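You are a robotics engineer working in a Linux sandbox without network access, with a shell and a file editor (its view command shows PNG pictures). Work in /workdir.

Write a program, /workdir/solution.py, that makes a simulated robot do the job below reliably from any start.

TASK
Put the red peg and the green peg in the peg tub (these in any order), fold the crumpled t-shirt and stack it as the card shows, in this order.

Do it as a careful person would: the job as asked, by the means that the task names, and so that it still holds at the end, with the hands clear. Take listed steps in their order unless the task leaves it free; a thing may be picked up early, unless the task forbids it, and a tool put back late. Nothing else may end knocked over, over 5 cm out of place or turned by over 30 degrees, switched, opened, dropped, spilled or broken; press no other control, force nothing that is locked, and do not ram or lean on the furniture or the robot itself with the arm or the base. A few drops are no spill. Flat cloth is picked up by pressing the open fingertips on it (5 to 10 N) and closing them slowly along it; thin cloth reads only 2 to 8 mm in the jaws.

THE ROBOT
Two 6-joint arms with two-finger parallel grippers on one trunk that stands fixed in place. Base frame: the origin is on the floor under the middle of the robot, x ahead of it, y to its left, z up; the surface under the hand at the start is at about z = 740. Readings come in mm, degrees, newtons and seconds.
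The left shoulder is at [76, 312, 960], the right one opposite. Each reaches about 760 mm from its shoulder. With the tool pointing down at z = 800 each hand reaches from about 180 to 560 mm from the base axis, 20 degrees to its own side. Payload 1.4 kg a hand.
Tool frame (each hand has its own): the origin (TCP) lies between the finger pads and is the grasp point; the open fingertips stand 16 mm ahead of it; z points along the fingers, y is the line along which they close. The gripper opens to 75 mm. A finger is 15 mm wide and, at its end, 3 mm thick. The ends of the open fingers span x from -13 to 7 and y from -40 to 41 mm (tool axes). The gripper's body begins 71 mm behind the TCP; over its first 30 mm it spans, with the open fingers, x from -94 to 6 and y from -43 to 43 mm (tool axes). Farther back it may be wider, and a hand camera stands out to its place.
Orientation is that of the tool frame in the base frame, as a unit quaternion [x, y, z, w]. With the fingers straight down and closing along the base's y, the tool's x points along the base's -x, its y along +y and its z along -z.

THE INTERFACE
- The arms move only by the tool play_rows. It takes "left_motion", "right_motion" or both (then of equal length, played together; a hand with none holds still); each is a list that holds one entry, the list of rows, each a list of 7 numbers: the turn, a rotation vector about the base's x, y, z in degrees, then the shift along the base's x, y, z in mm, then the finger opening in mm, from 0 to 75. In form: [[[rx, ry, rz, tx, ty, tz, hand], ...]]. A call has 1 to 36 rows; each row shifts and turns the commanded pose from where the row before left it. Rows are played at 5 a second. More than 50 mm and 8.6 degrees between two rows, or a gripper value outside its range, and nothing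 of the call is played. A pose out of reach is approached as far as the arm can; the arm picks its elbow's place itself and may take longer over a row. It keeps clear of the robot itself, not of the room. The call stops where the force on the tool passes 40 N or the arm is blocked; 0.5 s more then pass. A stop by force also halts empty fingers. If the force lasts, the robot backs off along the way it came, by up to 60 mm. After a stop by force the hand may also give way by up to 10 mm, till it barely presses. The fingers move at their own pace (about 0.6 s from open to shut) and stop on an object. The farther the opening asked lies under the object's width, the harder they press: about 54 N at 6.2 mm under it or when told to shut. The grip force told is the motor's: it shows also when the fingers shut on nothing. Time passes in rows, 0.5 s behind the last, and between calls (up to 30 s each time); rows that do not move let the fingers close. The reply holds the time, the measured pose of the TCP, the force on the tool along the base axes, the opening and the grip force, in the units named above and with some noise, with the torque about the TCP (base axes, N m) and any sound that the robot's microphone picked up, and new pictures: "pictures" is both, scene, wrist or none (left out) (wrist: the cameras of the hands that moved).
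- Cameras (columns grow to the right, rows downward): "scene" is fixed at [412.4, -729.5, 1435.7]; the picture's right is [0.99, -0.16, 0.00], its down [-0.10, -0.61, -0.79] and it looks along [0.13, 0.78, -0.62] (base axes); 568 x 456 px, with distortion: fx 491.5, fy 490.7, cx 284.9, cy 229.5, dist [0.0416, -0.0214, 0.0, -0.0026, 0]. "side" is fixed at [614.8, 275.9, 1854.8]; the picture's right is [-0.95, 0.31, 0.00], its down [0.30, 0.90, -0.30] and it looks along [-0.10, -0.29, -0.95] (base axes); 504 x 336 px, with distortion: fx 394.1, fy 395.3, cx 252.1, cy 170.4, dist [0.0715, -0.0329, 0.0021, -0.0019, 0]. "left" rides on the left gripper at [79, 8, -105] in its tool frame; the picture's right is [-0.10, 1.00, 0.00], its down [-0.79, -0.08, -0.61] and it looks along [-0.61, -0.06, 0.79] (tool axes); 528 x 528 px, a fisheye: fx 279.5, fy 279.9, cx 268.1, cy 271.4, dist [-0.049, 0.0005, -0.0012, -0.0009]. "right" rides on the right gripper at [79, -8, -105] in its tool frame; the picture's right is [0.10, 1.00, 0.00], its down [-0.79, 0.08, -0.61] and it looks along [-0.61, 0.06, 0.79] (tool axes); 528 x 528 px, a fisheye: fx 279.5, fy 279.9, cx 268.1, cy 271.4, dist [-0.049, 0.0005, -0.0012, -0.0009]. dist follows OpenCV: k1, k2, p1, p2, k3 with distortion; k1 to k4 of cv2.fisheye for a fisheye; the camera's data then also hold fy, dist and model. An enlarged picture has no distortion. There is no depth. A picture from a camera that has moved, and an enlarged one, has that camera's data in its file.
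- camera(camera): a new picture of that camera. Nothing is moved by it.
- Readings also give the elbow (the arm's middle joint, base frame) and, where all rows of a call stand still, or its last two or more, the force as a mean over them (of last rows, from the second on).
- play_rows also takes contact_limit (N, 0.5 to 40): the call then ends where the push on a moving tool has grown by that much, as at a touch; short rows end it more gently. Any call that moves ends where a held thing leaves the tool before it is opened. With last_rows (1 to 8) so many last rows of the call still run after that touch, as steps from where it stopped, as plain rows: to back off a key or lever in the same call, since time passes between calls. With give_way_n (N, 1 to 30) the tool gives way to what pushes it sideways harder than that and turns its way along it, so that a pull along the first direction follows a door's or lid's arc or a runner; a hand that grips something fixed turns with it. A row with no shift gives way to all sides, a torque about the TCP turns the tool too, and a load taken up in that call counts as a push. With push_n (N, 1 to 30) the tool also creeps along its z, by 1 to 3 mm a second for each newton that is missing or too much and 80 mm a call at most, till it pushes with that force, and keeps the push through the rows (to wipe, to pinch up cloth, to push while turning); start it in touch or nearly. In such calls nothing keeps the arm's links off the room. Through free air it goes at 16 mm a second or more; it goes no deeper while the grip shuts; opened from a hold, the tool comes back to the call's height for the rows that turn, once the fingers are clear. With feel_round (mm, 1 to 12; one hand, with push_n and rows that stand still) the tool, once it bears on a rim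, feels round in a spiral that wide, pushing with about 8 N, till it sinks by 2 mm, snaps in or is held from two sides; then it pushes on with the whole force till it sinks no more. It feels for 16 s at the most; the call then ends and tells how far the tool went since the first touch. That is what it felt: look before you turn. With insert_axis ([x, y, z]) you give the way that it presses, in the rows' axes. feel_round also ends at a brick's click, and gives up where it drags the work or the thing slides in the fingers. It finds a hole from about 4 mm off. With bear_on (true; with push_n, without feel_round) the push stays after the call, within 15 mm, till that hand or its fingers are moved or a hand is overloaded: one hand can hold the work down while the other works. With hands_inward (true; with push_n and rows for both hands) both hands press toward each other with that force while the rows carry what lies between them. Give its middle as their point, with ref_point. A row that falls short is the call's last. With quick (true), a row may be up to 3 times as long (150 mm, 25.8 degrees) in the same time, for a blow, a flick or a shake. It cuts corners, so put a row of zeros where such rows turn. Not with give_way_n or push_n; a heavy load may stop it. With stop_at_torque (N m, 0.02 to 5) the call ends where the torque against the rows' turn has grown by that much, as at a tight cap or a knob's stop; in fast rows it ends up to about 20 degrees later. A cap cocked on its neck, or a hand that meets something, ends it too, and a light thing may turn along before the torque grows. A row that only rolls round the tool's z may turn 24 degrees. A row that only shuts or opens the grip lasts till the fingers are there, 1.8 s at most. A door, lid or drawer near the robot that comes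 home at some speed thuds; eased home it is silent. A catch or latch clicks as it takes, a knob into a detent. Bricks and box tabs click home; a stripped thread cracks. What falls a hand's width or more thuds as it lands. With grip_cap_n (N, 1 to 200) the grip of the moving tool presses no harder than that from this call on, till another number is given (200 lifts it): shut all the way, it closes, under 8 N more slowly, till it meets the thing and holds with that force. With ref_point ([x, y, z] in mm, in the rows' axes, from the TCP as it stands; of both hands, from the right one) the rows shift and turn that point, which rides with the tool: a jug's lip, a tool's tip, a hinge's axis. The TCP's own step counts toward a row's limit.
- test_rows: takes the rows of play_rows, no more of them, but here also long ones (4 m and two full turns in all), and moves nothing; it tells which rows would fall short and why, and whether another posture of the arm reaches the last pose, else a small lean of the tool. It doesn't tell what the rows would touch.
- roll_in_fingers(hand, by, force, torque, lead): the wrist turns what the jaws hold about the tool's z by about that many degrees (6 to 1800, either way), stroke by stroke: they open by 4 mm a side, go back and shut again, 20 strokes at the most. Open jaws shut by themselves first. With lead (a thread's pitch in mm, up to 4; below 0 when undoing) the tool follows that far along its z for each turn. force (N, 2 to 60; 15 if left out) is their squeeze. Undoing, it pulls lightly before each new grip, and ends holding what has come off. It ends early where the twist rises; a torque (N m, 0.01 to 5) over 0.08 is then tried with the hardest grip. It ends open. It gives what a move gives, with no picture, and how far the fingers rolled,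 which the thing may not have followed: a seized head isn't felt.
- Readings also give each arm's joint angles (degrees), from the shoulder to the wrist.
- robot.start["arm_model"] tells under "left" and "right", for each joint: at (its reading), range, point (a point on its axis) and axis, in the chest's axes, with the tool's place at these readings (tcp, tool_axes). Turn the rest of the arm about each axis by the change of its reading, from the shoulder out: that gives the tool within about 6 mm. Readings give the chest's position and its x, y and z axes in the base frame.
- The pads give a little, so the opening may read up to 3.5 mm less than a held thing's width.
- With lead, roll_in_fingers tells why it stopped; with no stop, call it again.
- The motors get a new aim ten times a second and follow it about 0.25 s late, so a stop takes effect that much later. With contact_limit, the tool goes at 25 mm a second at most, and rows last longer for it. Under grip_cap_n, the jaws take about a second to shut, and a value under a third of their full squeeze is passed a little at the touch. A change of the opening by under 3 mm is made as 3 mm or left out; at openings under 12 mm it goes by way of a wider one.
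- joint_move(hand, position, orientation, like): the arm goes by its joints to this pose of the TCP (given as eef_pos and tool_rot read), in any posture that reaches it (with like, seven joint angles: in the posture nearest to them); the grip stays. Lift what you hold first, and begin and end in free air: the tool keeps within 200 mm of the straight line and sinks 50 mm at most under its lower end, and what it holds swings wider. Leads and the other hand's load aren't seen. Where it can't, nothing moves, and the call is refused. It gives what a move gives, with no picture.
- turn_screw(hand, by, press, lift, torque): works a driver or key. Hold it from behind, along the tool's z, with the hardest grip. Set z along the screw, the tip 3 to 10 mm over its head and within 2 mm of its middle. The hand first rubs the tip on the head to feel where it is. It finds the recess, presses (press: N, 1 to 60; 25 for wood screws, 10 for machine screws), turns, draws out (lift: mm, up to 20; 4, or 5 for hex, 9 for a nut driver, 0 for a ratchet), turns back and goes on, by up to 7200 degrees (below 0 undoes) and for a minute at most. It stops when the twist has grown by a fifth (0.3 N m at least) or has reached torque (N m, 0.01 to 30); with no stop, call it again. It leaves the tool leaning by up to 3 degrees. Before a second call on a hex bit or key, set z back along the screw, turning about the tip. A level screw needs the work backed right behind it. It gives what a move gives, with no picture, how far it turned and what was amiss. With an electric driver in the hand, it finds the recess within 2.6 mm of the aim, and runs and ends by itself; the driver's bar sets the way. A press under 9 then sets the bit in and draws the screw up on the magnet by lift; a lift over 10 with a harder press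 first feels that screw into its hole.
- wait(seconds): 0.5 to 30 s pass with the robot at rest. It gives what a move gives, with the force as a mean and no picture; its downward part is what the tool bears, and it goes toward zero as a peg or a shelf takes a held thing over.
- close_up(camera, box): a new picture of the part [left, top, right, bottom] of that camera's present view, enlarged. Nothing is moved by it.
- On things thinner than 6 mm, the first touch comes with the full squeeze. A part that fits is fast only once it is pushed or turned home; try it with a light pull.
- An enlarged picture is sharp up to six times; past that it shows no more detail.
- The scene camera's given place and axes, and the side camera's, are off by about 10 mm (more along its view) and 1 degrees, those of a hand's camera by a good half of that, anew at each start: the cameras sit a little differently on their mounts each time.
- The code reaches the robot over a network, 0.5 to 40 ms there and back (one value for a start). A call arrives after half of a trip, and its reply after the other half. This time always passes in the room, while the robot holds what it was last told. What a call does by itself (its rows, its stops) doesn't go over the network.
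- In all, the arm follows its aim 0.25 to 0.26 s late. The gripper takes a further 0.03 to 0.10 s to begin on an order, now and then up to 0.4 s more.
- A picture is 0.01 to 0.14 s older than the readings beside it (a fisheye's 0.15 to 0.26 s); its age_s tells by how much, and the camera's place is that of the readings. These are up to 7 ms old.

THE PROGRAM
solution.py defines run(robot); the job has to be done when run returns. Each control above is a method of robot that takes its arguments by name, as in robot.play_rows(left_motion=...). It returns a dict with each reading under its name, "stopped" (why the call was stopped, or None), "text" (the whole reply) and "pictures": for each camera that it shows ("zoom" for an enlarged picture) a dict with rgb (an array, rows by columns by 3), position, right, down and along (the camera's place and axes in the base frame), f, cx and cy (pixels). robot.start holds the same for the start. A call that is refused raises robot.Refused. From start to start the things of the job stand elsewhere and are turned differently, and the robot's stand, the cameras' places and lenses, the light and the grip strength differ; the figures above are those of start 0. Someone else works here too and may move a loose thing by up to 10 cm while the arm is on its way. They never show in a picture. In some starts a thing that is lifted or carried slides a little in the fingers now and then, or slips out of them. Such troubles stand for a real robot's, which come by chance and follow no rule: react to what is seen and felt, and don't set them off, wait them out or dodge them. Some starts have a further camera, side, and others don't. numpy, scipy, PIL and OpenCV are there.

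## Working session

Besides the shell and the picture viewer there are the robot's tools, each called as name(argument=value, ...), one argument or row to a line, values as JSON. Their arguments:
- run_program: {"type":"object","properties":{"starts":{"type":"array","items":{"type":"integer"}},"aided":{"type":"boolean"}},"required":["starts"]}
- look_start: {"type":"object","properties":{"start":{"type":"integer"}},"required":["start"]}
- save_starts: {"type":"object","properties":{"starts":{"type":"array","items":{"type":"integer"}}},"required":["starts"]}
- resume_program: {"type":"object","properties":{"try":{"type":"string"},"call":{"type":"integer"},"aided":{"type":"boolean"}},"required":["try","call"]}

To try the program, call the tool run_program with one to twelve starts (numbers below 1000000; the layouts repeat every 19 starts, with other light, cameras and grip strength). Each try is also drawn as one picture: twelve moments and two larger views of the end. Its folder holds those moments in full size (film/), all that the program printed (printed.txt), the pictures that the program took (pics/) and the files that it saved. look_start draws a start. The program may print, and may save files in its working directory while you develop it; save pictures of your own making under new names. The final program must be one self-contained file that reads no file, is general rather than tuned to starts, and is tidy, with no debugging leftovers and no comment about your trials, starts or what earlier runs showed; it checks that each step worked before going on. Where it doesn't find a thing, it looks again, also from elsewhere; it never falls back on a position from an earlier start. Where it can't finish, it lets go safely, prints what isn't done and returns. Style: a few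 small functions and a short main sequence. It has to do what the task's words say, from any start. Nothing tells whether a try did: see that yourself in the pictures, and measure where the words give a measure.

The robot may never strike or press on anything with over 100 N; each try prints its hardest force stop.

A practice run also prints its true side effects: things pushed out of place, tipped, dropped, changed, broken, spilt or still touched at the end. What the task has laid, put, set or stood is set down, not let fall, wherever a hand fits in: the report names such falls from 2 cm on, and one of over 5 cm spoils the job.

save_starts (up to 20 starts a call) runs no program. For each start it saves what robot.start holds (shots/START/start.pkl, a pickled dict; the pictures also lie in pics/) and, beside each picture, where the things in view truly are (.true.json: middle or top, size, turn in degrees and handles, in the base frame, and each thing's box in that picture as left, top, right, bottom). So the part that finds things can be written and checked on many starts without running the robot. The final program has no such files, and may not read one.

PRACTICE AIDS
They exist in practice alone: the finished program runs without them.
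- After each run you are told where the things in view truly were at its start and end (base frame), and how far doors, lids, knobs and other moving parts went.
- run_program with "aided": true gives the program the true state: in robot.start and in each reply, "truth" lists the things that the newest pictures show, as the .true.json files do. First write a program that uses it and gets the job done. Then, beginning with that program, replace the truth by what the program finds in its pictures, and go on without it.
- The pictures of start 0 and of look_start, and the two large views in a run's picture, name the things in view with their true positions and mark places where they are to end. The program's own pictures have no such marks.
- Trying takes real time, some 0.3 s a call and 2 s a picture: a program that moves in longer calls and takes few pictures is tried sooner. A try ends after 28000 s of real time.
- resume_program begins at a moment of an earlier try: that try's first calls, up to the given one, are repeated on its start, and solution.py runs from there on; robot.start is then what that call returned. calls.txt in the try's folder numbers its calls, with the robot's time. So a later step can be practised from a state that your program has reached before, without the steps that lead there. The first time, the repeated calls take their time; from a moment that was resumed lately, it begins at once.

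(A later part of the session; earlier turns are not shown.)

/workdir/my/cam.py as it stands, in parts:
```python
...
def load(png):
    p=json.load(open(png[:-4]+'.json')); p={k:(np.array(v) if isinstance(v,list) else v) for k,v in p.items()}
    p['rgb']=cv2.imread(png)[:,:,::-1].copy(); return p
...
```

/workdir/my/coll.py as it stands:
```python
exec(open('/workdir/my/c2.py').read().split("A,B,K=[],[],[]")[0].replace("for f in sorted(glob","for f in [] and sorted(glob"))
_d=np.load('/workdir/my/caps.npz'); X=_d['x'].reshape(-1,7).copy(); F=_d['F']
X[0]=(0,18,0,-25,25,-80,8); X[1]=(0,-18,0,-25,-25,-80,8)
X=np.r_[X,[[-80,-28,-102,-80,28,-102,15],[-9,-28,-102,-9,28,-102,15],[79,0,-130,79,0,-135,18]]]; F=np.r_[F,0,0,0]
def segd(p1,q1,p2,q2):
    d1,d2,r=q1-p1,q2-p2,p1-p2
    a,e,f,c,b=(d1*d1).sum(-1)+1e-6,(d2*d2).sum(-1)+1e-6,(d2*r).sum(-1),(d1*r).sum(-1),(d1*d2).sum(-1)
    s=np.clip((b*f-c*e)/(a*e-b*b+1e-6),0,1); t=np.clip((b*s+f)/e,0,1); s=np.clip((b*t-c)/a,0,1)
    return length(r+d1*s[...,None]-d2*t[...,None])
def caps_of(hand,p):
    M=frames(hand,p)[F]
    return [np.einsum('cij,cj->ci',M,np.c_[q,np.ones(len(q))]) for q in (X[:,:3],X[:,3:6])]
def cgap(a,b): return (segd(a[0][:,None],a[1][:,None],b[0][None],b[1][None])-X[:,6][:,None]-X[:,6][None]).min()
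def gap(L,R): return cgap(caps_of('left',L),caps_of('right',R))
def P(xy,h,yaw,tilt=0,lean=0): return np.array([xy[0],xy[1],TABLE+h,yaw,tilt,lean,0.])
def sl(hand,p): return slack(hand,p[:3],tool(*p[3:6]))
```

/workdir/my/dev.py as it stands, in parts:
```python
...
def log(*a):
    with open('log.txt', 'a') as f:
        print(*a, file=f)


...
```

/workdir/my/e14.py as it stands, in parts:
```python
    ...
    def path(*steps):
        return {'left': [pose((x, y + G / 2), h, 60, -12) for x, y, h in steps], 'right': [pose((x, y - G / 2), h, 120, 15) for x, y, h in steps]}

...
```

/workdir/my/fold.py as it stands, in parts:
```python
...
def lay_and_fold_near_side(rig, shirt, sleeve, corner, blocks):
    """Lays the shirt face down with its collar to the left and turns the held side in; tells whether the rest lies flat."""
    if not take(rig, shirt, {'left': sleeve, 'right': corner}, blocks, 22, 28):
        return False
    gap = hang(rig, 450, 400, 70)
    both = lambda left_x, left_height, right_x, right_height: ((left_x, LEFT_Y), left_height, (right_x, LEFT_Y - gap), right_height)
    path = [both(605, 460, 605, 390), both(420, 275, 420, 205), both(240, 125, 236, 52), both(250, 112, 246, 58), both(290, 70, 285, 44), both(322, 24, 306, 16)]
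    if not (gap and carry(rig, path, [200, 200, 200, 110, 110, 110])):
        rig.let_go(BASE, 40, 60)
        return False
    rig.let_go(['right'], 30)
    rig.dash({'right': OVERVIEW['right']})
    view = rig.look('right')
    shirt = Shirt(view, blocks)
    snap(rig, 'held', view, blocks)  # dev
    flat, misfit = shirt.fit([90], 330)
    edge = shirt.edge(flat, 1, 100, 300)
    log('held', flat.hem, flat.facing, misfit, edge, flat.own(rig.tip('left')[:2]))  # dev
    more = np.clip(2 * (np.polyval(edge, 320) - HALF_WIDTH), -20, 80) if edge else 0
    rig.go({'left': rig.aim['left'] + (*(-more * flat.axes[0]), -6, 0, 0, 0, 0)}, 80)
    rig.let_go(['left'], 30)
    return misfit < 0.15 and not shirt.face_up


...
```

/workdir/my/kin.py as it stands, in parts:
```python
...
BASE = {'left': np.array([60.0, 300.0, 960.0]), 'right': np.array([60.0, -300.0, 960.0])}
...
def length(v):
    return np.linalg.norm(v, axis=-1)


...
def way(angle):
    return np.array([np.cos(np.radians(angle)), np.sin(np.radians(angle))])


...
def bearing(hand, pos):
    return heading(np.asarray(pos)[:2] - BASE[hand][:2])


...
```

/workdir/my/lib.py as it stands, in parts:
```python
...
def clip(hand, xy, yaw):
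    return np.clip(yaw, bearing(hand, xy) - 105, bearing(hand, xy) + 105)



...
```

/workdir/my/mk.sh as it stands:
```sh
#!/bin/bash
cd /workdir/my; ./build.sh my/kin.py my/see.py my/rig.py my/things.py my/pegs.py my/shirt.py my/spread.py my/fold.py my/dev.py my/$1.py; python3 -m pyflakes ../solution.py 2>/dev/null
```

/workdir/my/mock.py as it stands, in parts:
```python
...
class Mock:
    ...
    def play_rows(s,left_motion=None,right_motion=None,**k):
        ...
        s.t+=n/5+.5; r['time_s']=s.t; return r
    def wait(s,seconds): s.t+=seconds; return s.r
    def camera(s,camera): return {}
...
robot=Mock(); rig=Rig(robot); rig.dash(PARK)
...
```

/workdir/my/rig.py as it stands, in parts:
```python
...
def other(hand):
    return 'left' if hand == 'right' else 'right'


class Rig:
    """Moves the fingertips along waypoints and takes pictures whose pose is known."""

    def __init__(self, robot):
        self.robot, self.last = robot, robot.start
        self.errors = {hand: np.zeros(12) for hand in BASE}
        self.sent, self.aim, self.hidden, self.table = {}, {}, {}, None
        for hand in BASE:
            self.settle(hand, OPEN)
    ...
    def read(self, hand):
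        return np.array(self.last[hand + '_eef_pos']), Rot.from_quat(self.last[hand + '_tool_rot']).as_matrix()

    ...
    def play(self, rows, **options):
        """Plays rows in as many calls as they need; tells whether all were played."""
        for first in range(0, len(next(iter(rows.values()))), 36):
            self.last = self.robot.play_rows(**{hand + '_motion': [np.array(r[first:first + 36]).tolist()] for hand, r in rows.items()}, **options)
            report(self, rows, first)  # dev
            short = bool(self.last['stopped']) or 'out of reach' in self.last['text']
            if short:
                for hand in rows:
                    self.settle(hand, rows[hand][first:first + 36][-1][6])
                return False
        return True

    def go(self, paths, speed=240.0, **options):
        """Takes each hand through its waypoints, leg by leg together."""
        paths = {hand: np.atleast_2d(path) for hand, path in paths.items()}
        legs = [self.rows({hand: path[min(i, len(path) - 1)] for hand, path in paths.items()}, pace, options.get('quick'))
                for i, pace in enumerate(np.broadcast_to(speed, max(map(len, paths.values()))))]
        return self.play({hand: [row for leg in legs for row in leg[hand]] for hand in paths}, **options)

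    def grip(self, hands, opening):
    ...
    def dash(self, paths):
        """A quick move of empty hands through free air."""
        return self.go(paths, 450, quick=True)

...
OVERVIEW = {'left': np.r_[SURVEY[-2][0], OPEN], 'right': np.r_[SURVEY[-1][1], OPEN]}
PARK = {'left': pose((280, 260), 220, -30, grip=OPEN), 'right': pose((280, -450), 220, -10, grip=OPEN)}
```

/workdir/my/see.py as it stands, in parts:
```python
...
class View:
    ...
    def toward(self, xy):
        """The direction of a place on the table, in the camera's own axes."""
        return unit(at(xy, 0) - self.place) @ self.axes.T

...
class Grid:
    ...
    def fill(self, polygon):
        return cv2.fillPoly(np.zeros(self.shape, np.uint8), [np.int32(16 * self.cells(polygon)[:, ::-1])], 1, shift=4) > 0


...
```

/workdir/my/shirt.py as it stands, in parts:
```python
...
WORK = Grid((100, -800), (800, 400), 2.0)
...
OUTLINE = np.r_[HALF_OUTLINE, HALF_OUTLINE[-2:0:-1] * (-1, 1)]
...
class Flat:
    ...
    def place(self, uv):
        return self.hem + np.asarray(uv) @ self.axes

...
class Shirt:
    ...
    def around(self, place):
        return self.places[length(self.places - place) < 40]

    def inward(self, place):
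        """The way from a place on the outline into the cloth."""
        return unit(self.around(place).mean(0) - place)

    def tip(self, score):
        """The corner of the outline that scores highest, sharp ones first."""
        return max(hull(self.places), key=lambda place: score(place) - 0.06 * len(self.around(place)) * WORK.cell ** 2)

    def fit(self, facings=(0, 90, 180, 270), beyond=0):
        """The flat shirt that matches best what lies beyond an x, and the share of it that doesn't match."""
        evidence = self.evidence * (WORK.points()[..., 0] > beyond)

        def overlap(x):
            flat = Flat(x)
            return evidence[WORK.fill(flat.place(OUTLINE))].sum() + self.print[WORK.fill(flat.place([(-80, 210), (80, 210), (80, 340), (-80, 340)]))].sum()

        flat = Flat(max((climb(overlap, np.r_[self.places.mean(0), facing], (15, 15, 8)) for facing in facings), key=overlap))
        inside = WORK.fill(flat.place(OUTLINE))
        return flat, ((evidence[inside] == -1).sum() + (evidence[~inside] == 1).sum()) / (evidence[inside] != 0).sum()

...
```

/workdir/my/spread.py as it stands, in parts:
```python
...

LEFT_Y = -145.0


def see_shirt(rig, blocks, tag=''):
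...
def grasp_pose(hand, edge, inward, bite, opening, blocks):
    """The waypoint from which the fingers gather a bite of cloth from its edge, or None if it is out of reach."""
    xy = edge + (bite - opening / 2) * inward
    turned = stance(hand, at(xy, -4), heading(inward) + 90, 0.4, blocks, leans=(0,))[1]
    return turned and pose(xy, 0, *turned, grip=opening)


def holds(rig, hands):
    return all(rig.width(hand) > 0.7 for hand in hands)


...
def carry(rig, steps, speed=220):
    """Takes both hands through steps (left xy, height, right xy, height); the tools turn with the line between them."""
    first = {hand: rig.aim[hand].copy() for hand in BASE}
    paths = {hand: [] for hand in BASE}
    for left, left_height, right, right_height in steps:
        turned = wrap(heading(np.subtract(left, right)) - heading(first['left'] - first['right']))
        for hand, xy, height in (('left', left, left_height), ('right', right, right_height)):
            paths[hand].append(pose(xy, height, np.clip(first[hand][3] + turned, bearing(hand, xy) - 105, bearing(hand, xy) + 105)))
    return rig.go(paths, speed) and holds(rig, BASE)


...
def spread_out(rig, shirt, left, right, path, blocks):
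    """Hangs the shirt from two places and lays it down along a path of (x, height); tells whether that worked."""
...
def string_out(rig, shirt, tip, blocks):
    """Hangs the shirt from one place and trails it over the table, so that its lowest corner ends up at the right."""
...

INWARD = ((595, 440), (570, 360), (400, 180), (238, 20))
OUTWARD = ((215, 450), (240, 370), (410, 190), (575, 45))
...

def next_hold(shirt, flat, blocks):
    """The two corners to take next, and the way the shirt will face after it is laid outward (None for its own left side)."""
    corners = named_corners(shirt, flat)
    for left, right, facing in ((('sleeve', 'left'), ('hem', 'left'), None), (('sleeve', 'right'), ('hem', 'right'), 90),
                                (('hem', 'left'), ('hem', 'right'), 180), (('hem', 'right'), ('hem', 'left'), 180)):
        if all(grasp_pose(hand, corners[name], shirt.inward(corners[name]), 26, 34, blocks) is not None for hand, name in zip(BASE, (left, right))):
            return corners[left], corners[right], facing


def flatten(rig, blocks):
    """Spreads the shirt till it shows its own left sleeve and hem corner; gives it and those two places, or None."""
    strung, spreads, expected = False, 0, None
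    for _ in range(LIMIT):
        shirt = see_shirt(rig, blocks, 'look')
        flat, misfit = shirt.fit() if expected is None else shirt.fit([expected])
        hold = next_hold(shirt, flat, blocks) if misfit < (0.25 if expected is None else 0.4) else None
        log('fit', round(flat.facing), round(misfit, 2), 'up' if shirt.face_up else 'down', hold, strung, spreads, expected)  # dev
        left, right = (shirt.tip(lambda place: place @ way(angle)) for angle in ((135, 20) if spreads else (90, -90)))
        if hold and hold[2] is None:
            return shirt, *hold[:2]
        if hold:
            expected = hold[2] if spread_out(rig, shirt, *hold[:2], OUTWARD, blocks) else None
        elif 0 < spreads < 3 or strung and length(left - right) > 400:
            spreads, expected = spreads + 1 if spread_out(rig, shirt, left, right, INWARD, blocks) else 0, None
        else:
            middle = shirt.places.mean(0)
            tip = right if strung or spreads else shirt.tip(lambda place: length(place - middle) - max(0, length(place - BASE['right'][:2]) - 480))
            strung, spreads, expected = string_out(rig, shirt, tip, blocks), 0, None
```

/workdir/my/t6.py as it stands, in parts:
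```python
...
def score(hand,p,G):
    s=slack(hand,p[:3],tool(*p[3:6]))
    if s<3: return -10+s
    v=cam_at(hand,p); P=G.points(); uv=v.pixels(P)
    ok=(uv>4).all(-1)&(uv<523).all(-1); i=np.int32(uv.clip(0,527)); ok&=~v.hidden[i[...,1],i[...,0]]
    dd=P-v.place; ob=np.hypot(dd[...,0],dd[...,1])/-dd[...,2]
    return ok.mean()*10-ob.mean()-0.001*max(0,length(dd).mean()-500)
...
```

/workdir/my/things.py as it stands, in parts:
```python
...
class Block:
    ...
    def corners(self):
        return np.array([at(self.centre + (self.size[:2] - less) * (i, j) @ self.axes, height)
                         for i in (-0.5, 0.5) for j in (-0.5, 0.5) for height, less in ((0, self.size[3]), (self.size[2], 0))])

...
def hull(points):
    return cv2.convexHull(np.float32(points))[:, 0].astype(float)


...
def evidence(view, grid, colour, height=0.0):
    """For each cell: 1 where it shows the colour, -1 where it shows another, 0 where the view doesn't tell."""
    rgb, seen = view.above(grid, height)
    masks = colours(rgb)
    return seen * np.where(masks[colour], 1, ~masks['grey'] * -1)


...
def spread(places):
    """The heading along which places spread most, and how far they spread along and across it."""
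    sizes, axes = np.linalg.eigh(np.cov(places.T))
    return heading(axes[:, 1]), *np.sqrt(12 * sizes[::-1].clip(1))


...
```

```bash
cd /workdir; python3 - <<'E'
import re
p='my/shirt.py'; s=open(p).read()
s=s.replace("""        return flat, ((evidence[inside] == -1).sum() + (evidence[~inside] == 1).sum()) / (evidence[inside] != 0).sum()""",
"""        return flat, (1 - evidence[inside & (evidence != 0)]).sum() / 2 / inside.sum() + (evidence[~inside] == 1).sum() / inside.sum()""")
s=s.replace("""    def tip(self, score):
        \"\"\"The corner of the outline that scores highest, sharp ones first.\"\"\"
        return max(hull(self.places), key=lambda place: score(place) - 0.06 * len(self.around(place)) * WORK.cell ** 2)
""","""    def tips(self, score):
        \"\"\"The corners of the outline by their score, sharp ones first.\"\"\"
        return sorted(hull(self.places), key=lambda place: 0.06 * len(self.around(place)) * WORK.cell ** 2 - score(place))
""")
open(p,'w').write(s)
p='my/spread.py'; s=open(p).read()
s=s.replace("""def holds(rig, hands):""","""def reaches(hand, shirt, edge, blocks):
    return grasp_pose(hand, edge, shirt.inward(edge), 26, 34, blocks) is not None


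def best_tip(hand, shirt, score, blocks):
    \"\"\"The best corner of the outline that a hand reaches.\"\"\"
    return next((tip for tip in shirt.tips(score) if reaches(hand, shirt, tip, blocks)), None)


def holds(rig, hands):""")
s=s.replace("(400, 180), (238, 20))","(405, 180), (250, 20))")
s=s.replace("""all(grasp_pose(hand, corners[name], shirt.inward(corners[name]), 26, 34, blocks) is not None for hand, name in zip(BASE, (left, right)))""",
"""all(reaches(hand, shirt, corners[name], blocks) for hand, name in zip(BASE, (left, right)))""")
i=s.index("        left, right = (shirt.tip(")
s=s[:i]+"""        if hold and hold[2] is None:
            return shirt, *hold[:2]
        if hold:
            expected = hold[2] if spread_out(rig, shirt, *hold[:2], OUTWARD, blocks) else None
            continue
        left, right = (best_tip(hand, shirt, lambda place: place @ way(angle), blocks) for hand, angle in zip(BASE, (135, 20) if spreads else (90, -90)))
        apart = 0 if left is None or right is None else length(left - right)
        log('tips', left, right, apart)  # dev
        if 0 < spreads < 3 and apart > 220 or strung and apart > 400:
            spreads, strung, expected = spreads + 1 if spread_out(rig, shirt, left, right, INWARD, blocks) else 0, False, None
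        else:
            tip = right if strung or spreads else best_tip('right', shirt, lambda place: length(place - shirt.places.mean(0)), blocks)
            strung, spreads, expected = string_out(rig, shirt, tip, blocks), 0, None
"""
open(p,'w').write(s)
p='my/fold.py'; s=open(p).read()
s=s.replace("""    rig.go({'left': rig.aim['left'] + (*(-more""","""    rig.dash({'right': PARK['right']})
    rig.go({'left': rig.aim['left'] + (*(-more""")
open(p,'w').write(s)
E
my/mk.sh m2; ls runs/007_start16 runs/011_start16 runs/008_start16 | head -60
```

```text
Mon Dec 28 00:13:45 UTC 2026
runs/007_start16:
calls.txt
film
film.png
k01_start.pkl
k02_line.pkl
k03_hang.pkl
k04_any.pkl
k05_hang.pkl
k06_sleeves.pkl
k07_hang.pkl
k08_hem.pkl
log.txt
pics
printed.txt
rig.pkl
solution.py

runs/008_start16:
calls.txt
film
film.png
k01_hem.pkl
log.txt
pics
printed.txt
rig.pkl
solution.py

runs/011_start16:
calls.txt
film
film.png
k01_y.pkl
log.txt
pics
printed.txt
rig.pkl
solution.py
```

```bash
cd /workdir; sed -i 's/return misfit < 0.15 and not shirt.face_up/return misfit < 0.25 and not shirt.face_up/' my/fold.py; my/mk.sh m2; python3 - <<'E'
import pickle,glob
for f in sorted(glob.glob('/workdir/runs/0[01][0-9]_*/k*.pkl')+glob.glob('/workdir/runs/02*_*/k*.pkl')):
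    class U(pickle.Unpickler):
        def find_class(s,m,n):
            try: return super().find_class(m,n)
            except Exception: return type(n,(),{})
    d=U(open(f,'rb')).load()
    if 'view' in d: print(f.split('runs/')[1],end=' ')
E
python3 my/mock.py 'f=flatten(rig,blocks); f and lay_and_fold_near_side(rig,*f,blocks) and fold_far_side(rig,blocks)' 'runs/007_start16/k0[12468]*' 'runs/011_start16/k01*' 'runs/011_start16/k01*' 'runs/011_start16/k01*' 'runs/011_start16/k01*'; cut -c1-220 /tmp/mock_start16/log.txt
```

```text
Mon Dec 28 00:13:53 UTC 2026
005_start0/k01_start.pkl 005_start0/k03_line.pkl 005_start0/k05_line.pkl 005_start1/k01_start.pkl 005_start1/k03_line.pkl 005_start1/k05_line.pkl 005_start13/k01_start.pkl 005_start13/k03_line.pkl 005_start13/k05_line.pkl 005_start14/k01_start.pkl 005_start14/k03_line.pkl 005_start14/k05_line.pkl 005_start16/k01_start.pkl 005_start16/k03_line.pkl 005_start16/k05_line.pkl 005_start18/k01_start.pkl 005_start18/k03_line.pkl 005_start18/k05_line.pkl 005_start3/k01_start.pkl 005_start3/k03_line.pkl 005_start3/k05_line.pkl 005_start8/k01_start.pkl 005_start8/k03_line.pkl 005_start8/k05_line.pkl 007_start0/k01_start.pkl 007_start0/k02_line.pkl 007_start0/k03_line.pkl 007_start0/k05_any.pkl 007_start0/k07_hem.pkl 007_start1/k01_start.pkl 007_start1/k02_line.pkl 007_start1/k04_any.pkl 007_start1/k06_any.pkl 007_start1/k08_any.pkl 007_start1/k10_any.pkl 007_start13/k01_start.pkl 007_start13/k02_line.pkl 007_start13/k03_line.pkl 007_start14/k01_start.pkl 007_start14/k02_line.pkl 007_start14/k04_any.pkl 007_start14/k06_hem.pkl 007_start15/k01_start.pkl 007_start15/k02_line.pkl 007_start15/k03_line.pkl 007_start15/k05_any.pkl 007_start15/k07_hem.pkl 007_start16/k01_start.pkl 007_start16/k02_line.pkl 007_start16/k04_any.pkl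 007_start16/k06_sleeves.pkl 007_start16/k08_hem.pkl 007_start18/k01_start.pkl 007_start18/k02_line.pkl 007_start2/k01_start.pkl 007_start2/k02_line.pkl 007_start2/k03_line.pkl 007_start2/k05_any.pkl 007_start2/k07_sleeves.pkl 007_start2/k09_any.pkl 007_start3/k01_start.pkl 007_start3/k02_line.pkl 007_start3/k03_line.pkl 007_start4/k01_start.pkl 007_start4/k02_line.pkl 007_start5/k01_start.pkl 007_start5/k02_line.pkl 007_start5/k03_line.pkl 007_start8/k01_start.pkl 007_start8/k02_line.pkl 007_start8/k04_any.pkl 007_start8/k06_any.pkl 007_start8/k08_any.pkl 007_start8/k10_any.pkl 008_start16/k01_hem.pkl 009_start16/k01_sleeve.pkl 009_start16/k02_hem.pkl 009_start16/k03_mid.pkl 010_start16/k01_drag.pkl 010_start16/k02_hem.pkl 010_start16/k03_sleeve.pkl 010_start16/k04_hem.pkl 010_start16/k05_sleeve.pkl 011_start16/k01_y.pkl 012_start16/k01_near.pkl 012_start16/k02_sleeve.pkl 012_start16/k03_hem.pkl 013_start16/k01_near.pkl 013_start16/k02_sleeve.pkl 013_start16/k03_hem.pkl 014_start16/k01_near.pkl 014_start16/k02_sleeve.pkl 014_start16/k03_hem.pkl 017_start16/k01_half.pkl 018_start16/k01_near.pkl 018_start16/k02_sleeve.pkl 020_start16/k04_laid.pkl 022_start16/k01_near.pkl 022_start16/k02_sleeve.pkl 023_start16/k05_laid.pkl 025_start16/k05_laid.pkl 026_start16/k02_laid.pkl   [1.7|0] l [280 260 960] e[0 0 0 0 0 0] F[-1  1 -1] w75.0 f0 r [ 280 -450  960] e[0 0 0 0 0 0] F[0 0 0] w75.0 f0 
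  [3.6|0] l [280 260 960] e[0 0 0 0 0 0] F[-1  1 -1] w75.0 f0 r [ 300 -215 1090] e[0 0 0 0 0 0] F[0 0 0] w75.0 f0 
fit 129 0.68 down None False 0 None
tips [446. 180.] [526. -44.] 237.8570999570961
pinch {'right': array([452.7, 168.8, 740. ,  30.1,  30. ,   0. ,  64. ])}
  [5.3|0] r [453 169 870] e[0 0 0 0 0 0] F[0 0 0] w64.0 f0  GAP 16
  [7.0|0] r [453 169 742] e[0 0 0 0 0 0] F[0 0 0] w64.0 f0 
  [8.7|0] r [453 169 732] e[0 0 0 0 0 0] F[0 0 0] w3.0 f0 
  [16.4|0] r [ 340 -516 1123] e- F[0 0 0] w3.0 f0  GAP 15
  [19.5|0] r [ 340 -115  762] e[0 0 0 0 0 0] F[0 0 0] w3.0 f0 
  [21.2|0] r [ 340 -115  872] e[0 0 0 0 0 0] F[0 0 0] w50.0 f0 
  [22.7|0] l [280 260 960] e[0 0 0 0 0 0] F[-1  1 -1] w75.0 f0 r [ 300 -215 1090] e[0 0 0 0 0 0] F[0 0 0] w75.0 f0 
fit 71 nan down None True 0 None
tips [ 242. -282.] [ 364. -608.] 348.08045047086455
pinch {'right': array([ 366.4, -599.3,  740. ,  -14.3,    0. ,    0. ,   34. ])}
  [24.6|0] r [ 366 -599  870] e[0 0 0 0 0 0] F[0 0 0] w34.0 f0 
  [26.3|0] r [ 366 -599  742] e[0 0 0 0 0 0] F[0 0 0] w34.0 f0 
  [28.0|0] r [ 366 -599  732] e[0 0 0 0 0 0] F[0 0 0] w3.0 f0 
  [35.7|0] r [ 340 -337  959] e- F[0 0 0] w3.0 f0 
  [37.6|0] r [ 340 -115  762] e[0 0 0 0 0 0] F[0 0 0] w3.0 f0 
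  [39.3|0] r [ 340 -115  872] e[0 0 0 0 0 0] F[0 0 0] w50.0 f0 
  [40.8|0] l [280 260 960] e[0 0 0 0 0 0] F[-1  1 -1] w75.0 f0 r [ 300 -215 1090] e[0 0 0 0 0 0] F[0 0 0] w75.0 f0 
fit -87 0.43 down None True 0 None
tips [580.   8.] [ 328. -402.] 481.25253246086925
pinch {'left': array([573. ,   2.3, 740. , -40.1,  25. ,   0. ,  34. ]), 'right': array([ 333.7, -395. ,  740. ,  -39.1,    0. ,    0. ,   34. ])}
  [42.9|1] l [573   2 870] e[0 0 0 0 0 0] F[-1  1 -1] w34.0 f0 r [ 334 -395  870] e[0 0 0 0 0 0] F[0 0 0] w34.0 f0 
  [44.6|1] l [573   2 742] e[0 0 0 0 0 0] F[-1  1 -1] w34.0 f0 r [ 334 -395  742] e[0 0 0 0 0 0] F[0 0 0] w34.0 f0 
  [46.3|1] l [573   2 732] e[0 0 0 0 0 0] F[-1  1 -1] w3.0 f0 r [ 334 -395  732] e[0 0 0 0 0 0] F[0 0 0] w3.0 f0 
  [47.2|1] l [573   2 802] e[0 0 0 0 0 0] F[-1  1 -1] w3.0 f0 r [ 334 -395  802] e[0 0 0 0 0 0] F[0 0 0] w3.0 f0 
  [50.5|1] l [ 420 -145 1190] e[0 0 0 0 0 0] F[-1  1 -1] w3.0 f0 r [ 420 -594 1190] e[0 0 0 0 0 0] F[0 0 0] w3.0 f0 
stretch 449 0 [-1.  1. -1.] [ 0. -0. -0.]
  [51.2|1] l [ 420 -145 1190] e[0 0 0 0 0 0] F[-1  1 -1] w3.0 f0 r [ 420 -619 1190] e[0 0 0 0 0 0] F[0 0 0] w3.0 f0 
stretch 474 0 [-1.  1. -1.] [ 0. -0. -0.]
  [51.9|1] l [ 420 -145 1190] e[0 0 0 0 0 0] F[-1  1 -1] w3.0 f0 r [ 420 -644 1190] e[0 0 0 0 0 0] F[0 0 0] w3.0 f0 
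stretch 499 0 [-1.  1. -1.] [ 0. -0. -0.]
  [52.6|1] l [ 420 -145 1190] e[0 0 0 0 0 0] F[-1  1 -1] w3.0 f0 r [ 420 -669 1190] e[0 0 0 0 0 0] F[0 0 0] w3.0 f0 
stretch 524 0 [-1.  1. -1.] [ 0. -0. -0.]
  [57.3|1] l [ 250 -145  760] e[0 0 0 0 0 0] F[-1  1 -1] w3.0 f0 r [ 250 -663  760] e[0 0 0 0 0 0] F[0 0 0] w3.0 f0  SLACK left 20 [ 250 -144  760] -2
  [59.0|1] l [ 250 -145  870] e[0 0 0 0 0 0] F[-1  1 -1] w40.0 f0 r [ 250 -663  870] e[0 0 0 0 0 0] F[0 0 0] w40.0 f0  SLACK left 0 [ 250 -144  761] -2 SLACK left 1 [ 250 -144  762] -2 SLACK left 2 [ 250 -144  763] -2 SL
  [61.9|1] l [280 260 960] e[0 0 0 0 0 0] F[-1  1 -1] w75.0 f0 r [ 300 -215 1090] e[0 0 0 0 0 0] F[0 0 0] w75.0 f0 
fit 1 0.4 down None False 1 None
tips [302. -92.] [578. -14.] 286.81004166521086
pinch {'left': array([ 307.6,  -99.1,  740. , -138.2,    0. ,    0. ,   34. ]), 'right': array([573.1, -21.6, 740. , -21.5,  30. ,   0. ,  34. ])}
  [64.0|1] l [308 -99 870] e[0 0 0 0 0 0] F[-1  1 -1] w34.0 f0 r [573 -22 870] e[0 0 0 0 0 0] F[0 0 0] w34.0 f0  GAP -63
  [65.7|1] l [308 -99 742] e[0 0 0 0 0 0] F[-1  1 -1] w34.0 f0 r [573 -22 742] e[0 0 0 0 0 0] F[0 0 0] w34.0 f0  GAP -52
  [67.4|1] l [308 -99 732] e[0 0 0 0 0 0] F[-1  1 -1] w3.0 f0 r [573 -22 732] e[0 0 0 0 0 0] F[0 0 0] w3.0 f0  GAP -29
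  [68.3|1] l [308 -99 802] e[0 0 0 0 0 0] F[-1  1 -1] w3.0 f0 r [573 -22 802] e[0 0 0 0 0 0] F[0 0 0] w3.0 f0  GAP -46
  [72.8|1] l [ 420 -145 1190] e[0 0 0 0 0 0] F[-1  1 -1] w3.0 f0 r [ 420 -407 1190] e[0 0 0 0 0 0] F[0 0 0] w3.0 f0  GAP -46
stretch 262 0 [-1.  1. -1.] [ 0. -0. -0.]
  [73.5|1] l [ 420 -145 1190] e[0 0 0 0 0 0] F[-1  1 -1] w3.0 f0 r [ 420 -432 1190] e[0 0 0 0 0 0] F[0 0 0] w3.0 f0 
stretch 287 0 [-1.  1. -1.] [ 0. -0. -0.]
  [74.2|1] l [ 420 -145 1190] e[0 0 0 0 0 0] F[-1  1 -1] w3.0 f0 r [ 420 -457 1190] e[0 0 0 0 0 0] F[0 0 0] w3.0 f0 
stretch 312 0 [-1.  1. -1.] [ 0. -0. -0.]
  [74.9|1] l [ 420 -145 1190] e[0 0 0 0 0 0] F[-1  1 -1] w3.0 f0 r [ 420 -482 1190] e[0 0 0 0 0 0] F[0 0 0] w3.0 f0 
stretch 337 0 [-1.  1. -1.] [ 0. -0. -0.]
  [75.6|1] l [ 420 -145 1190] e[0 0 0 0 0 0] F[-1  1 -1] w3.0 f0 r [ 420 -507 1190] e[0 0 0 0 0 0] F[0 0 0] w3.0 f0 
stretch 362 0 [-1.  1. -1.] [ 0. -0. -0.]
  [76.3|1] l [ 420 -145 1190] e[0 0 0 0 0 0] F[-1  1 -1] w3.0 f0 r [ 420 -532 1190] e[0 0 0 0 0 0] F[0 0 0] w3.0 f0 
stretch 387 0 [-1.  1. -1.] [ 0. -0. -0.]
  [77.0|1] l [ 420 -145 1190] e[0 0 0 0 0 0] F[-1  1 -1] w3.0 f0 r [ 420 -557 1190] e[0 0 0 0 0 0] F[0 0 0] w3.0 f0 
  [81.7|1] l [ 250 -145  760] e[0 0 0 0 0 0] F[-1  1 -1] w3.0 f0 r [ 250 -551  760] e[0 0 0 0 0 0] F[0 0 0] w3.0 f0  SLACK left 18 [ 275 -145  786] -2 SLACK left 19 [ 262 -145  773] -7 SLACK left 20 [ 250 -145  760] -11
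  [83.6|1] l [ 250 -145  870] e[0 0 0 0 0 0] F[-1  1 -1] w40.0 f0 r [ 250 -551  870] e[0 0 0 0 0 0] F[0 0 0] w40.0 f0  SLACK left 0 [ 250 -145  761] -11 SLACK left 1 [ 250 -145  762] -11 SLACK left 2 [ 250 -145  763] -11
  [86.3|1] l [280 260 960] e[0 0 0 0 0 0] F[-1  1 -1] w75.0 f0 r [ 300 -215 1090] e[0 0 0 0 0 0] F[0 0 0] w75.0 f0 
fit 9 0.19 down None False 2 None
tips [438.  78.] [572. -90.] 214.89532335534898
pinch {'right': array([559. , -90.6, 740. , -87.2,  -5. ,   0. ,  64. ])}
  [88.8|1] r [559 -91 870] e[0 0 0 0 0 0] F[0 0 0] w64.0 f0 
  [90.5|1] r [559 -91 742] e[0 0 0 0 0 0] F[0 0 0] w64.0 f0 
  [92.2|1] r [559 -91 732] e[0 0 0 0 0 0] F[0 0 0] w3.0 f0 
  [99.9|1] r [ 340 -574 1177] e- F[0 0 0] w3.0 f0 
  [103.4|1] r [ 340 -115  762] e[0 0 0 0 0 0] F[0 0 0] w3.0 f0 
  [105.1|1] r [ 340 -115  872] e[0 0 0 0 0 0] F[0 0 0] w50.0 f0 
  [106.6|2] l [280 260 960] e[0 0 0 0 0 0] F[-1  1 -1] w75.0 f0 r [ 300 -215 1090] e[0 0 0 0 0 0] F[0 0 0] w75.0 f0 
fit 85 0.03 down (array([ 196., -152.]), array([ 238., -486.]), None) True 0 None
pinch {'left': array([ 203.3, -155.2,  740. , -162.5,   40. ,    0. ,   28. ]), 'right': array([ 244.6, -481.6,  740. ,  -54.5,    0. ,    0. ,   28. ])}
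  [108.9|2] l [ 203 -155  870] e[0 0 0 0 0 0] F[-1  1 -1] w28.0 f0 r [ 245 -482  870] e[0 0 0 0 0 0] F[0 0 0] w28.0 f0 
  [110.6|2] l [ 203 -155  742] e[0 0 0 0 0 0] F[-1  1 -1] w28.0 f0 r [ 245 -482  742] e[0 0 0 0 0 0] F[0 0 0] w28.0 f0 
  [112.3|2] l [ 203 -155  732] e[0 0 0 0 0 0] F[-1  1 -1] w3.0 f0 r [ 245 -482  732] e[0 0 0 0 0 0] F[0 0 0] w3.0 f0 
  [113.2|2] l [ 203 -155  802] e[0 0 0 0 0 0] F[-1  1 -1] w3.0 f0 r [ 245 -482  802] e[0 0 0 0 0 0] F[0 0 0] w3.0 f0 
  [116.9|2] l [ 450 -145 1210] e[0 0 0 0 0 0] F[-1  1 -1] w3.0 f0 r [ 450 -451 1140] e[0 0 0 0 0 0] F[0 0 0] w3.0 f0 
stretch 306 0 [-1.  1. -1.] [ 0. -0. -0.]
  [117.6|2] l [ 450 -145 1210] e[0 0 0 0 0 0] F[-1  1 -1] w3.0 f0 r [ 450 -476 1140] e[0 0 0 0 0 0] F[0 0 0] w3.0 f0 
stretch 331 0 [-1.  1. -1.] [ 0. -0. -0.]
  [118.3|2] l [ 450 -145 1210] e[0 0 0 0 0 0] F[-1  1 -1] w3.0 f0 r [ 450 -501 1140] e[0 0 0 0 0 0] F[0 0 0] w3.0 f0 
stretch 356 0 [-1.  1. -1.] [ 0. -0. -0.]
  [119.0|2] l [ 450 -145 1210] e[0 0 0 0 0 0] F[-1  1 -1] w3.0 f0 r [ 450 -526 1140] e[0 0 0 0 0 0] F[0 0 0] w3.0 f0 
stretch 381 0 [-1.  1. -1.] [ 0. -0. -0.]
  [119.7|2] l [ 450 -145 1210] e[0 0 0 0 0 0] F[-1  1 -1] w3.0 f0 r [ 450 -551 1140] e[0 0 0 0 0 0] F[0 0 0] w3.0 f0 
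stretch 406 0 [-1.  1. -1.] [ 0. -0. -0.]
  [120.4|2] l [ 450 -145 1210] e[0 0 0 0 0 0] F[-1  1 -1] w3.0 f0 r [ 450 -576 1140] e[0 0 0 0 0 0] F[0 0 0] w3.0 f0 
stretch 431 0 [-1.  1. -1.] [ 0. -0. -0.]
  [121.1|2] l [ 450 -145 1210] e[0 0 0 0 0 0] F[-1  1 -1] w3.0 f0 r [ 450 -601 1140] e[0 0 0 0 0 0] F[0 0 0] w3.0 f0 
  [126.8|2] l [ 322 -145  764] e[0 0 0 0 0 0] F[-1  1 -1] w3.0 f0 r [ 306 -595  756] e[0 0 0 0 0 0] F[0 0 0] w3.0 f0  SLACK left 21 [ 276 -145  824] -1
  [128.5|2] r [ 306 -595  866] e[0 0 0 0 0 0] F[0 0 0] w30.0 f0 
  [130.8|2] r [ 300 -215 1090] e[0 0 0 0 0 0] F[0 0 0] w75.0 f0 
held [ 396.  -511.1] 85.0078767930612 0.015585386031864643 (np.float64(0.05072218290593836), np.float64(152.1447220815852)) [105.5 358.2]
  [132.7|2] r [ 280 -450  960] e[0 0 0 0 0 0] F[0 0 0] w75.0 f0 
  [134.4|2] l [ 402 -152  758] e[0 0 0 0 0 0] F[-1  1 -1] w3.0 f0 
  [136.1|2] l [ 402 -152  868] e[0 0 0 0 0 0] F[-1  1 -1] w30.0 f0 
  [138.0|2] l [280 260 960] e[0 0 0 0 0 0] F[-1  1 -1] w75.0 f0 r [ 300 -215 1090] e[0 0 0 0 0 0] F[0 0 0] w75.0 f0 
near [ 396.  -511.1] 85.0078767930612 0.015585386031864643 (np.float64(0.0870187890886507), np.float64(146.2533704331534))
pinch {'right': array([ 624. , -189.3,  740. ,   61.1,   30. ,    0. ,   28. ])}
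  [139.5|2] r [ 624 -189  870] e[0 0 0 0 0 0] F[0 0 0] w28.0 f0 
  [141.2|2] r [ 624 -189  742] e[0 0 0 0 0 0] F[0 0 0] w28.0 f0 
  [142.9|2] r [ 624 -189  732] e[0 0 0 0 0 0] F[0 0 0] w3.0 f0 
far [-207.2  340.4] [ -0.8 381.6] 0.2
  [145.4|2] r [ 430 -131  758] e[0 0 0 0 0 0] F[0 0 0] w3.0 f0 
  [147.1|2] r [ 430 -131  868] e[0 0 0 0 0 0] F[0 0 0] w30.0 f0 
  [148.4|2] l [280 260 960] e[0 0 0 0 0 0] F[-1  1 -1] w75.0 f0 r [ 300 -215 1090] e[0 0 0 0 0 0] F[0 0 0] w75.0 f0 
strip (np.float64(0.0870187890886507), np.float64(146.2533704331534)) (np.float64(-0.11222254501103066), np.float64(-141.14920698079717))<string>:710: RuntimeWarning: invalid value encountered in scalar divide
<string>:710: RuntimeWarning: divide by zero encountered in scalar divide
```

```bash
cd /workdir; cat my/e12.py; head -c 1500 runs/021_start0/log.txt; ls runs/021_start0; cat my/c2.py | head -30
```

```text
def run(robot):
    import re
    rig = Rig(robot)
    rig.go({'left': pose((330, 200), 220, -30, grip=OPEN), 'right': pose((330, -300), 220, 30, grip=OPEN)})
    rng = np.random.default_rng(START)
    out = []
    while len(out) < 260:
        h = rng.choice([10, 60, 250, 420])
        l = np.array([rng.uniform(240, 520), rng.uniform(-170, 260)])
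        d = way(rng.uniform(-200, 10))
        L = pose(l, h, bearing('left', l) + rng.uniform(-112, 112), rng.uniform(-25, 40), grip=36)
        yaw, tilt, dh = bearing('right', l + 160 * d) + rng.uniform(-112, 112), rng.uniform(-25, 40), rng.choice([0, 0, 0, 60, -60]) if h > 100 else 0
        far = rng.choice([300, 360])
        Rs = [pose(l + k * d, h + dh, yaw, tilt, grip=36) for k in np.arange(far, 60, -9)]
        ok = lambda hand, p: slack(hand, p[:3], tool(*p[3:6])) >= 2.5
        if not ok('left', L) or not all(ok('right', p) for p in Rs[:-8:4]):
            continue
        Rs = Rs[:next((i for i, p in enumerate(Rs) if not ok('right', p)), len(Rs))][:34]
        rows = {}
        for hand, ps in (('left', [L] * len(Rs)), ('right', Rs)):
            kept, rows[hand] = rig.sent[hand], []
            for q in ps:
                order = rig.order(hand, q)
                rows[hand].append([*rig.step(hand, *order), q[6]])
                rig.sent[hand] = order
            rig.sent[hand] = kept
        try:
            text = robot.test_rows(**{h + '_motion': [np.array(x).tolist()] for h, x in rows.items()})['text']
        except robot.Refused as e:
            text = 'refused ' + str(e)
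        out.append((L, Rs, text))
    pickle.dump(out, open('coll.pkl', 'wb'))
  [2.1|2] l [330 199 961] e[ 0 -1  1  0  0  0] F[ 2 -2  0] w75.0 f0 r [ 330 -304  959] e[ 0 -4 -1  0  0  0] F[-1 -1  0] w75.0 f0
calls.txt
coll.pkl
film
film.png
log.txt
pics
printed.txt
solution.py
exec(''.join(open(f'/workdir/my/{n}.py').read() for n in ('kin',)))
import pickle,glob,re
np.set_printoptions(suppress=True,precision=0,linewidth=200)
S=[]
for f in sorted(glob.glob('/workdir/runs/021_start*/coll.pkl')): S+=pickle.load(open(f,'rb'))
def frames(hand,p):
    rot=tool(*p[3:6]); tip=p[:3]
    sw,sh,be,pi,le,ro,span=posture(hand,tip,rot)
    out=np.r_[way(sw),0]; side=np.r_[way(sw+90),0]
    w=tip-182.3*rot[:,2]-44*rot[:,0]
    pi=np.radians(pi); ahead=np.cos(pi)*out+np.sin(pi)*UP; down=np.sin(pi)*out-np.cos(pi)*UP
    elbow=BASE[hand]+20*out+264*(np.sin(np.radians(sh))*out+np.cos(np.radians(sh))*UP)
    fd=np.sin(np.radians(sh+be))*out+np.cos(np.radians(sh+be))*UP
    # frames: tool (origin tip), link4 (origin w; ahead, side, down), forearm (origin joint4; along, side, normal)
    j4=w-74*down
    return np.array([np.c_[rot,tip],np.c_[ahead,side,down,w],np.c_[fd,side,np.cross(fd,side),j4]])
A,B,K=[],[],[]
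for L,Rs,t in S:
    if t.startswith('every'):
        for r in (Rs[-1],): A.append(frames('left',L)); B.append(frames('right',r)); K.append(1)
    else:
        m=re.search(r'row (\d+): the arm would meet the other',t)
        if not m or 'left hand would' in t: continue
        k=int(m.group(1))
        if k<=2: continue
        A.append(frames('left',L)); B.append(frames('right',(Rs[k-1]+Rs[k-2])/2)); K.append(0)
A,B,K=map(np.array,(A,B,K)); print(len(K),(K==0).sum())
# capsules: frame, p0, p1, r
caps=[(0,(0,20,-5),(-30,20,-80),12),(0,(0,-20,-5),(-30,-20,-80),12),(0,(-60,0,-105),(-25,0,-105),42),(0,(-44,0,-110),(-44,0,-190),38),(0,(79,0,-125),(30,0,-130),30),(0,(0,0,-200),(90,0,-200),10),
      (1,(0,0,0),(60,0,0),35),(1,(40,0,0),(0,0,-74),35),(2,(0,0,0),(-250,0,-30),35)]
```

```bash
cd /workdir; python3 - <<'E'
import pickle,collections,re
S=pickle.load(open('runs/021_start0/coll.pkl','rb'))
c=collections.Counter(re.sub(r'-?\d+(\.\d+)?','N',t)[:260] for _,_,t in S)
for k,v in c.most_common(6): print(v,repr(k))
E
python3 -c "
C={}; exec(open('/workdir/my/coll.py').read(),C); import numpy as np; np.set_printoptions(precision=0,suppress=True); print(np.c_[C['F'],C['X']])"
```

```text
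44 'every row is in reach'
15 'right hand would fall short: row N, N, N, N, N (row N: the arm would meet the other arm; short by N mm and N degrees; another posture of the arm reaches the last pose)'
13 'right hand would fall short: row N, N, N, N, N, N, N, N (row N: the arm would meet the other arm; short by N mm and N degrees; another posture of the arm reaches the last pose)'
12 'right hand would fall short: row N, N, N (row N: the arm would meet the other arm; short by N mm and N degrees; another posture of the arm reaches the last pose)'
11 'right hand would fall short: row N, N, N, N, N, N (row N: the arm would meet the other arm; short by N mm and N degrees; another posture of the arm reaches the last pose)'
11 'right hand would fall short: row N, N, N, N, N, N, N, N, N, N (row N: the arm would meet the other arm; short by N mm and N degrees; another posture of the arm reaches the last pose)'
[[   0.    0.   18.    0.  -25.   25.  -80.    8.]
 [   0.    0.  -18.    0.  -25.  -25.  -80.    8.]
 [   0. -100.   14. -111.   19.    2. -129.    4.]
 [   0.  -43.   -4. -164.  -45.    5. -206.   27.]
 [   0.   99.   -1. -141.   51.    5. -148.    3.]
 [   1.   -4.    7.   -5.   72.   -6.   10.   26.]
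 [   1.   84.   22.    4.   80.  -11.  -38.   11.]
 [   1.   12.  -25.  -42.  -19.  -27.  -59.   20.]
 [   1.   66.   -1.  -21.   -9.   10.  -44.   30.]
 [   2.   12.    9.   -9.  -58.   -7.   18.   39.]
 [   2.  -63.    7.   29. -240.   73.   68.   31.]
 [   0.  -80.  -28. -102.  -80.   28. -102.   15.]
 [   0.   -9.  -28. -102.   -9.   28. -102.   15.]
 [   0.   79.    0. -130.   79.    0. -135.   18.]]
```

```bash
cd /workdir; python3 - <<'E'
p='my/shirt.py'; s=open(p).read()
s=s.replace("""        inside = WORK.fill(flat.place(OUTLINE))
        return flat, (1 - evidence[inside & (evidence != 0)]).sum() / 2 / inside.sum() + (evidence[~inside] == 1).sum() / inside.sum()""",
"""        return flat, (WORK.fill(flat.place(OUTLINE)) != self.mask)[evidence != 0].sum() / max(1, (evidence == 1).sum())""")
open(p,'w').write(s)
p='my/rig.py'; s=open(p).read()
s=s.replace("""            self.last = self.robot.play_rows(**{hand + '_motion': [np.array(r[first:first + 36]).tolist()] for hand, r in rows.items()}, **options)
""","""            self.last = self.robot.play_rows(**motion(rows, first), **options)
""")
s=s.replace("""class Rig:""","""def motion(rows, first=0):
    \"\"\"As many rows as one call takes.\"\"\"
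    return {hand + '_motion': [np.array(r[first:first + 36]).tolist()] for hand, r in rows.items()}


class Rig:""")
s=s.replace("""    def go(self, paths, speed=240.0, **options):
        \"\"\"Takes each hand through its waypoints, leg by leg together.\"\"\"
        paths = {hand: np.atleast_2d(path) for hand, path in paths.items()}
        legs = [self.rows({hand: path[min(i, len(path) - 1)] for hand, path in paths.items()}, pace, options.get('quick'))
                for i, pace in enumerate(np.broadcast_to(speed, max(map(len, paths.values()))))]
        return self.play({hand: [row for leg in legs for row in leg[hand]] for hand in paths}, **options)
""","""    def plan(self, paths, speed, quick):
        \"\"\"Rows that take each hand through its waypoints, leg by leg together.\"\"\"
        paths = {hand: np.atleast_2d(path) for hand, path in paths.items()}
        legs = [self.rows({hand: path[min(i, len(path) - 1)] for hand, path in paths.items()}, pace, quick)
                for i, pace in enumerate(np.broadcast_to(speed, max(map(len, paths.values()))))]
        return {hand: [row for leg in legs for row in leg[hand]] for hand in paths}

    def go(self, paths, speed=240.0, **options):
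        return self.play(self.plan(paths, speed, options.get('quick')), **options)

    def can(self, paths):
        \"\"\"Whether the arms would get through their waypoints, clear of each other.\"\"\"
        kept = dict(self.sent), dict(self.aim)
        rows = self.plan(paths, 600, True)
        self.sent, self.aim = kept
        text = self.robot.test_rows(**motion(rows))['text']
        log('can', text[:170])  # dev
        return 'fall short' not in text
""")
open(p,'w').write(s)
p='my/spread.py'; s=open(p).read()
a=s.index("def reaches("); b=s.index("def holds(")
s=s[:a]+'''def reaches(rig, shirt, edges, blocks):
    """Whether the hands get to these places on the edge at the same time."""
    spots = {hand: grasp_pose(hand, edge, shirt.inward(edge), 26, 34, blocks) for hand, edge in edges.items()}
    if any(spot is None for spot in spots.values()):
        return False
    return len(spots) == 1 or rig.can({hand: [spot + (0, 0, up, 0, 0, 0, 0) for up in (130, 2)] for hand, spot in spots.items()})


def best_tip(rig, hand, shirt, score, blocks, **others):
    """The best corner of the outline that a hand reaches, well apart from where the other hand is to go."""
    tips = [tip for tip in shirt.tips(score) if all(length(tip - place) > 220 for place in others.values())]
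    return next((tip for tip in tips if reaches(rig, shirt, {hand: tip, **others}, blocks)), None)


'''+s[b:]
s=s.replace("""np.clip(first[hand][3] + turned, bearing(hand, xy) - 105, bearing(hand, xy) + 105)""","""bearing(hand, xy) + np.clip(first[hand][3] + turned - bearing(hand, xy), -TWIST[hand], TWIST[hand])""")
s=s.replace("LEFT_Y = -145.0\n","LEFT_Y = -145.0\nTWIST = {'left': 40, 'right': 100}\n")
s=s.replace("def next_hold(shirt, flat, blocks)","def next_hold(rig, shirt, flat, blocks)").replace("next_hold(shirt, flat, blocks) if","next_hold(rig, shirt, flat, blocks) if")
s=s.replace("""all(reaches(hand, shirt, corners[name], blocks) for hand, name in zip(BASE, (left, right)))""","""reaches(rig, shirt, {'left': corners[left], 'right': corners[right]}, blocks)""")
s=s.replace("misfit < (0.25 if expected is None else 0.4)","misfit < (0.27 if expected is None else 0.5)")
i=s.index("        left, right = (best_tip(")
s=s[:i]+"""        toward = lambda angle: lambda place: place @ way(angle)
        left = best_tip(rig, 'left', shirt, toward(135 if spreads else 90), blocks)
        right = None if left is None else best_tip(rig, 'right', shirt, toward(20 if spreads else -90), blocks, left=left)
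        log('tips', left, right)  # dev
        if right is not None and (0 < spreads < 3 or strung and length(left - right) > 400):
            spreads, strung, expected = spreads + 1 if spread_out(rig, shirt, left, right, INWARD, blocks) else 0, False, None
        else:
            tip = best_tip(rig, 'right', shirt, toward(-90) if strung or spreads else lambda place: length(place - shirt.places.mean(0)), blocks)
            strung, spreads, expected = string_out(rig, shirt, tip, blocks), 0, None
"""
open(p,'w').write(s)
p='my/mock.py'; s=open(p).read()
s=s.replace("    def wait(s","""    def test_rows(s,**k):
        kept,t=dict(s.r),s.t; r=s.play_rows(**k,quick=True); s.r,s.t=kept,t
        return {'text':'fall short' if 'GAP -' in r['text'] else 'ok'}
    def wait(s""")
open(p,'w').write(s)
E
sed -i 's/return misfit < 0.25 and not shirt.face_up/return misfit < 0.4 and not shirt.face_up/' my/fold.py; my/mk.sh m2
python3 my/mock.py 'f=flatten(rig,blocks); f and lay_and_fold_near_side(rig,*f,blocks) and fold_far_side(rig,blocks)' 'runs/007_start16/k0[12468]*' 'runs/011_start16/k01*' 'runs/011_start16/k01*' 'runs/011_start16/k01*' 'runs/011_start16/k01*'; grep -e '^[a-z]' -e GAP -e SLACK /tmp/mock_start16/log.txt | grep -v stretch | cut -c1-220
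```

```text
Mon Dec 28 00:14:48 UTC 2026
fit 129 3.68 down None False 0 None
can ok
tips [446. 180.] [526. -44.]
pinch {'right': array([452.7, 168.8, 740. ,  30.1,  30. ,   0. ,  64. ])}
  [5.3|0] r [453 169 870] e[0 0 0 0 0 0] F[0 0 0] w64.0 f0  GAP 16
  [16.4|0] r [ 340 -516 1123] e- F[0 0 0] w3.0 f0  GAP 15
fit 71 1.0 down None True 0 None
can ok
tips [ 242. -282.] [ 364. -608.]
pinch {'right': array([ 366.4, -599.3,  740. ,  -14.3,    0. ,    0. ,   34. ])}
fit -87 0.76 down None True 0 None
can ok
tips [580.   8.] [ 328. -402.]
pinch {'left': array([573. ,   2.3, 740. , -40.1,  25. ,   0. ,  34. ]), 'right': array([ 333.7, -395. ,  740. ,  -39.1,    0. ,    0. ,   34. ])}
fit 1 0.66 down None False 1 None
can fall short
can fall short
can fall short
can fall short
can ok
tips [302. -92.] [ 588. -468.]
pinch {'left': array([ 307.6,  -99.1,  740. , -138.2,    0. ,    0. ,   34. ]), 'right': array([ 581.2, -462.1,  740. , -127.3,   -5. ,    0. ,   34. ])}
fit 9 0.27 down None False 2 None
can ok
tips [438.  78.] [ 568. -188.]
pinch {'left': array([441.2,  69.6, 740. ,  18.8,   0. ,   0. ,  34. ]), 'right': array([ 559. , -187.1,  740. ,   92.7,    0. ,    0. ,   34. ])}
can ok
fit 85 0.03 down (array([ 196., -152.]), array([ 238., -486.]), None) False 3 None
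pinch {'left': array([ 203.3, -155.2,  740. , -162.5,   40. ,    0. ,   28. ]), 'right': array([ 244.6, -481.6,  740. ,  -54.5,    0. ,    0. ,   28. ])}
held [ 396.  -511.1] 85.0078767930612 0.021179371872053383 (np.float64(0.05072218290593836), np.float64(152.1447220815852)) [105.6 358.3]
near [ 396.  -511.1] 85.0078767930612 0.021179371872053383 (np.float64(0.0870187890886507), np.float64(146.2533704331534))
pinch {'right': array([ 624. , -189.3,  740. ,   61.1,   30. ,    0. ,   28. ])}
far [-207.2  340.4] [ -0.8 381.6] 0.2
strip (np.float64(0.0870187890886507), np.float64(146.2533704331534)) (np.float64(-0.11222254501103066), np.float64(-141.14920698079717))
```

```bash
cd /workdir; cat > /tmp/t.py <<'E'
C={}; exec(open("/workdir/my/coll.py").read(),C)
P,gap,sl=C['P'],C['gap'],C['sl']
for L in (P((280,260),220,-30),P((240,300),220,-30),P((230,300),220,0),P((250,300),220,-10),P((230,310),220,-30)):
  print(round(sl('left',L)),[round(gap(L,R)) for R in (P((453,169),130,30,30),P((453,169),0,30,30),P((350,100),130,60,10,0),P((300,50),140,90,0,0))])
E
python3 /tmp/t.py; sed -i "s/    return len(spots) == 1 or rig.can/    return rig.can/" my/spread.py
```

```text
13 [13, 66, 14, -4]
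11 [70, 110, 65, 40]
11 [91, 129, 86, 70]
12 [72, 114, 67, 56]
11 [86, 123, 80, 53]
```

```bash
cd /workdir; sed -i "s/'left': pose((280, 260), 220, -30, grip=OPEN)/'left': pose((235, 295), 220, -10, grip=OPEN)/" my/rig.py; my/mk.sh m2; python3 my/mock.py 'f=flatten(rig,blocks); f and lay_and_fold_near_side(rig,*f,blocks) and fold_far_side(rig,blocks)' 'runs/007_start16/k0[12468]*' 'runs/011_start16/k01*' 'runs/011_start16/k01*' 'runs/011_start16/k01*' 'runs/011_start16/k01*'; grep -e GAP -e SLACK /tmp/mock_start16/log.txt | cut -c1-220; grep -c . /tmp/mock_start16/log.txt
```

```text
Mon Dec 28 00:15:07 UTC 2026
143
```

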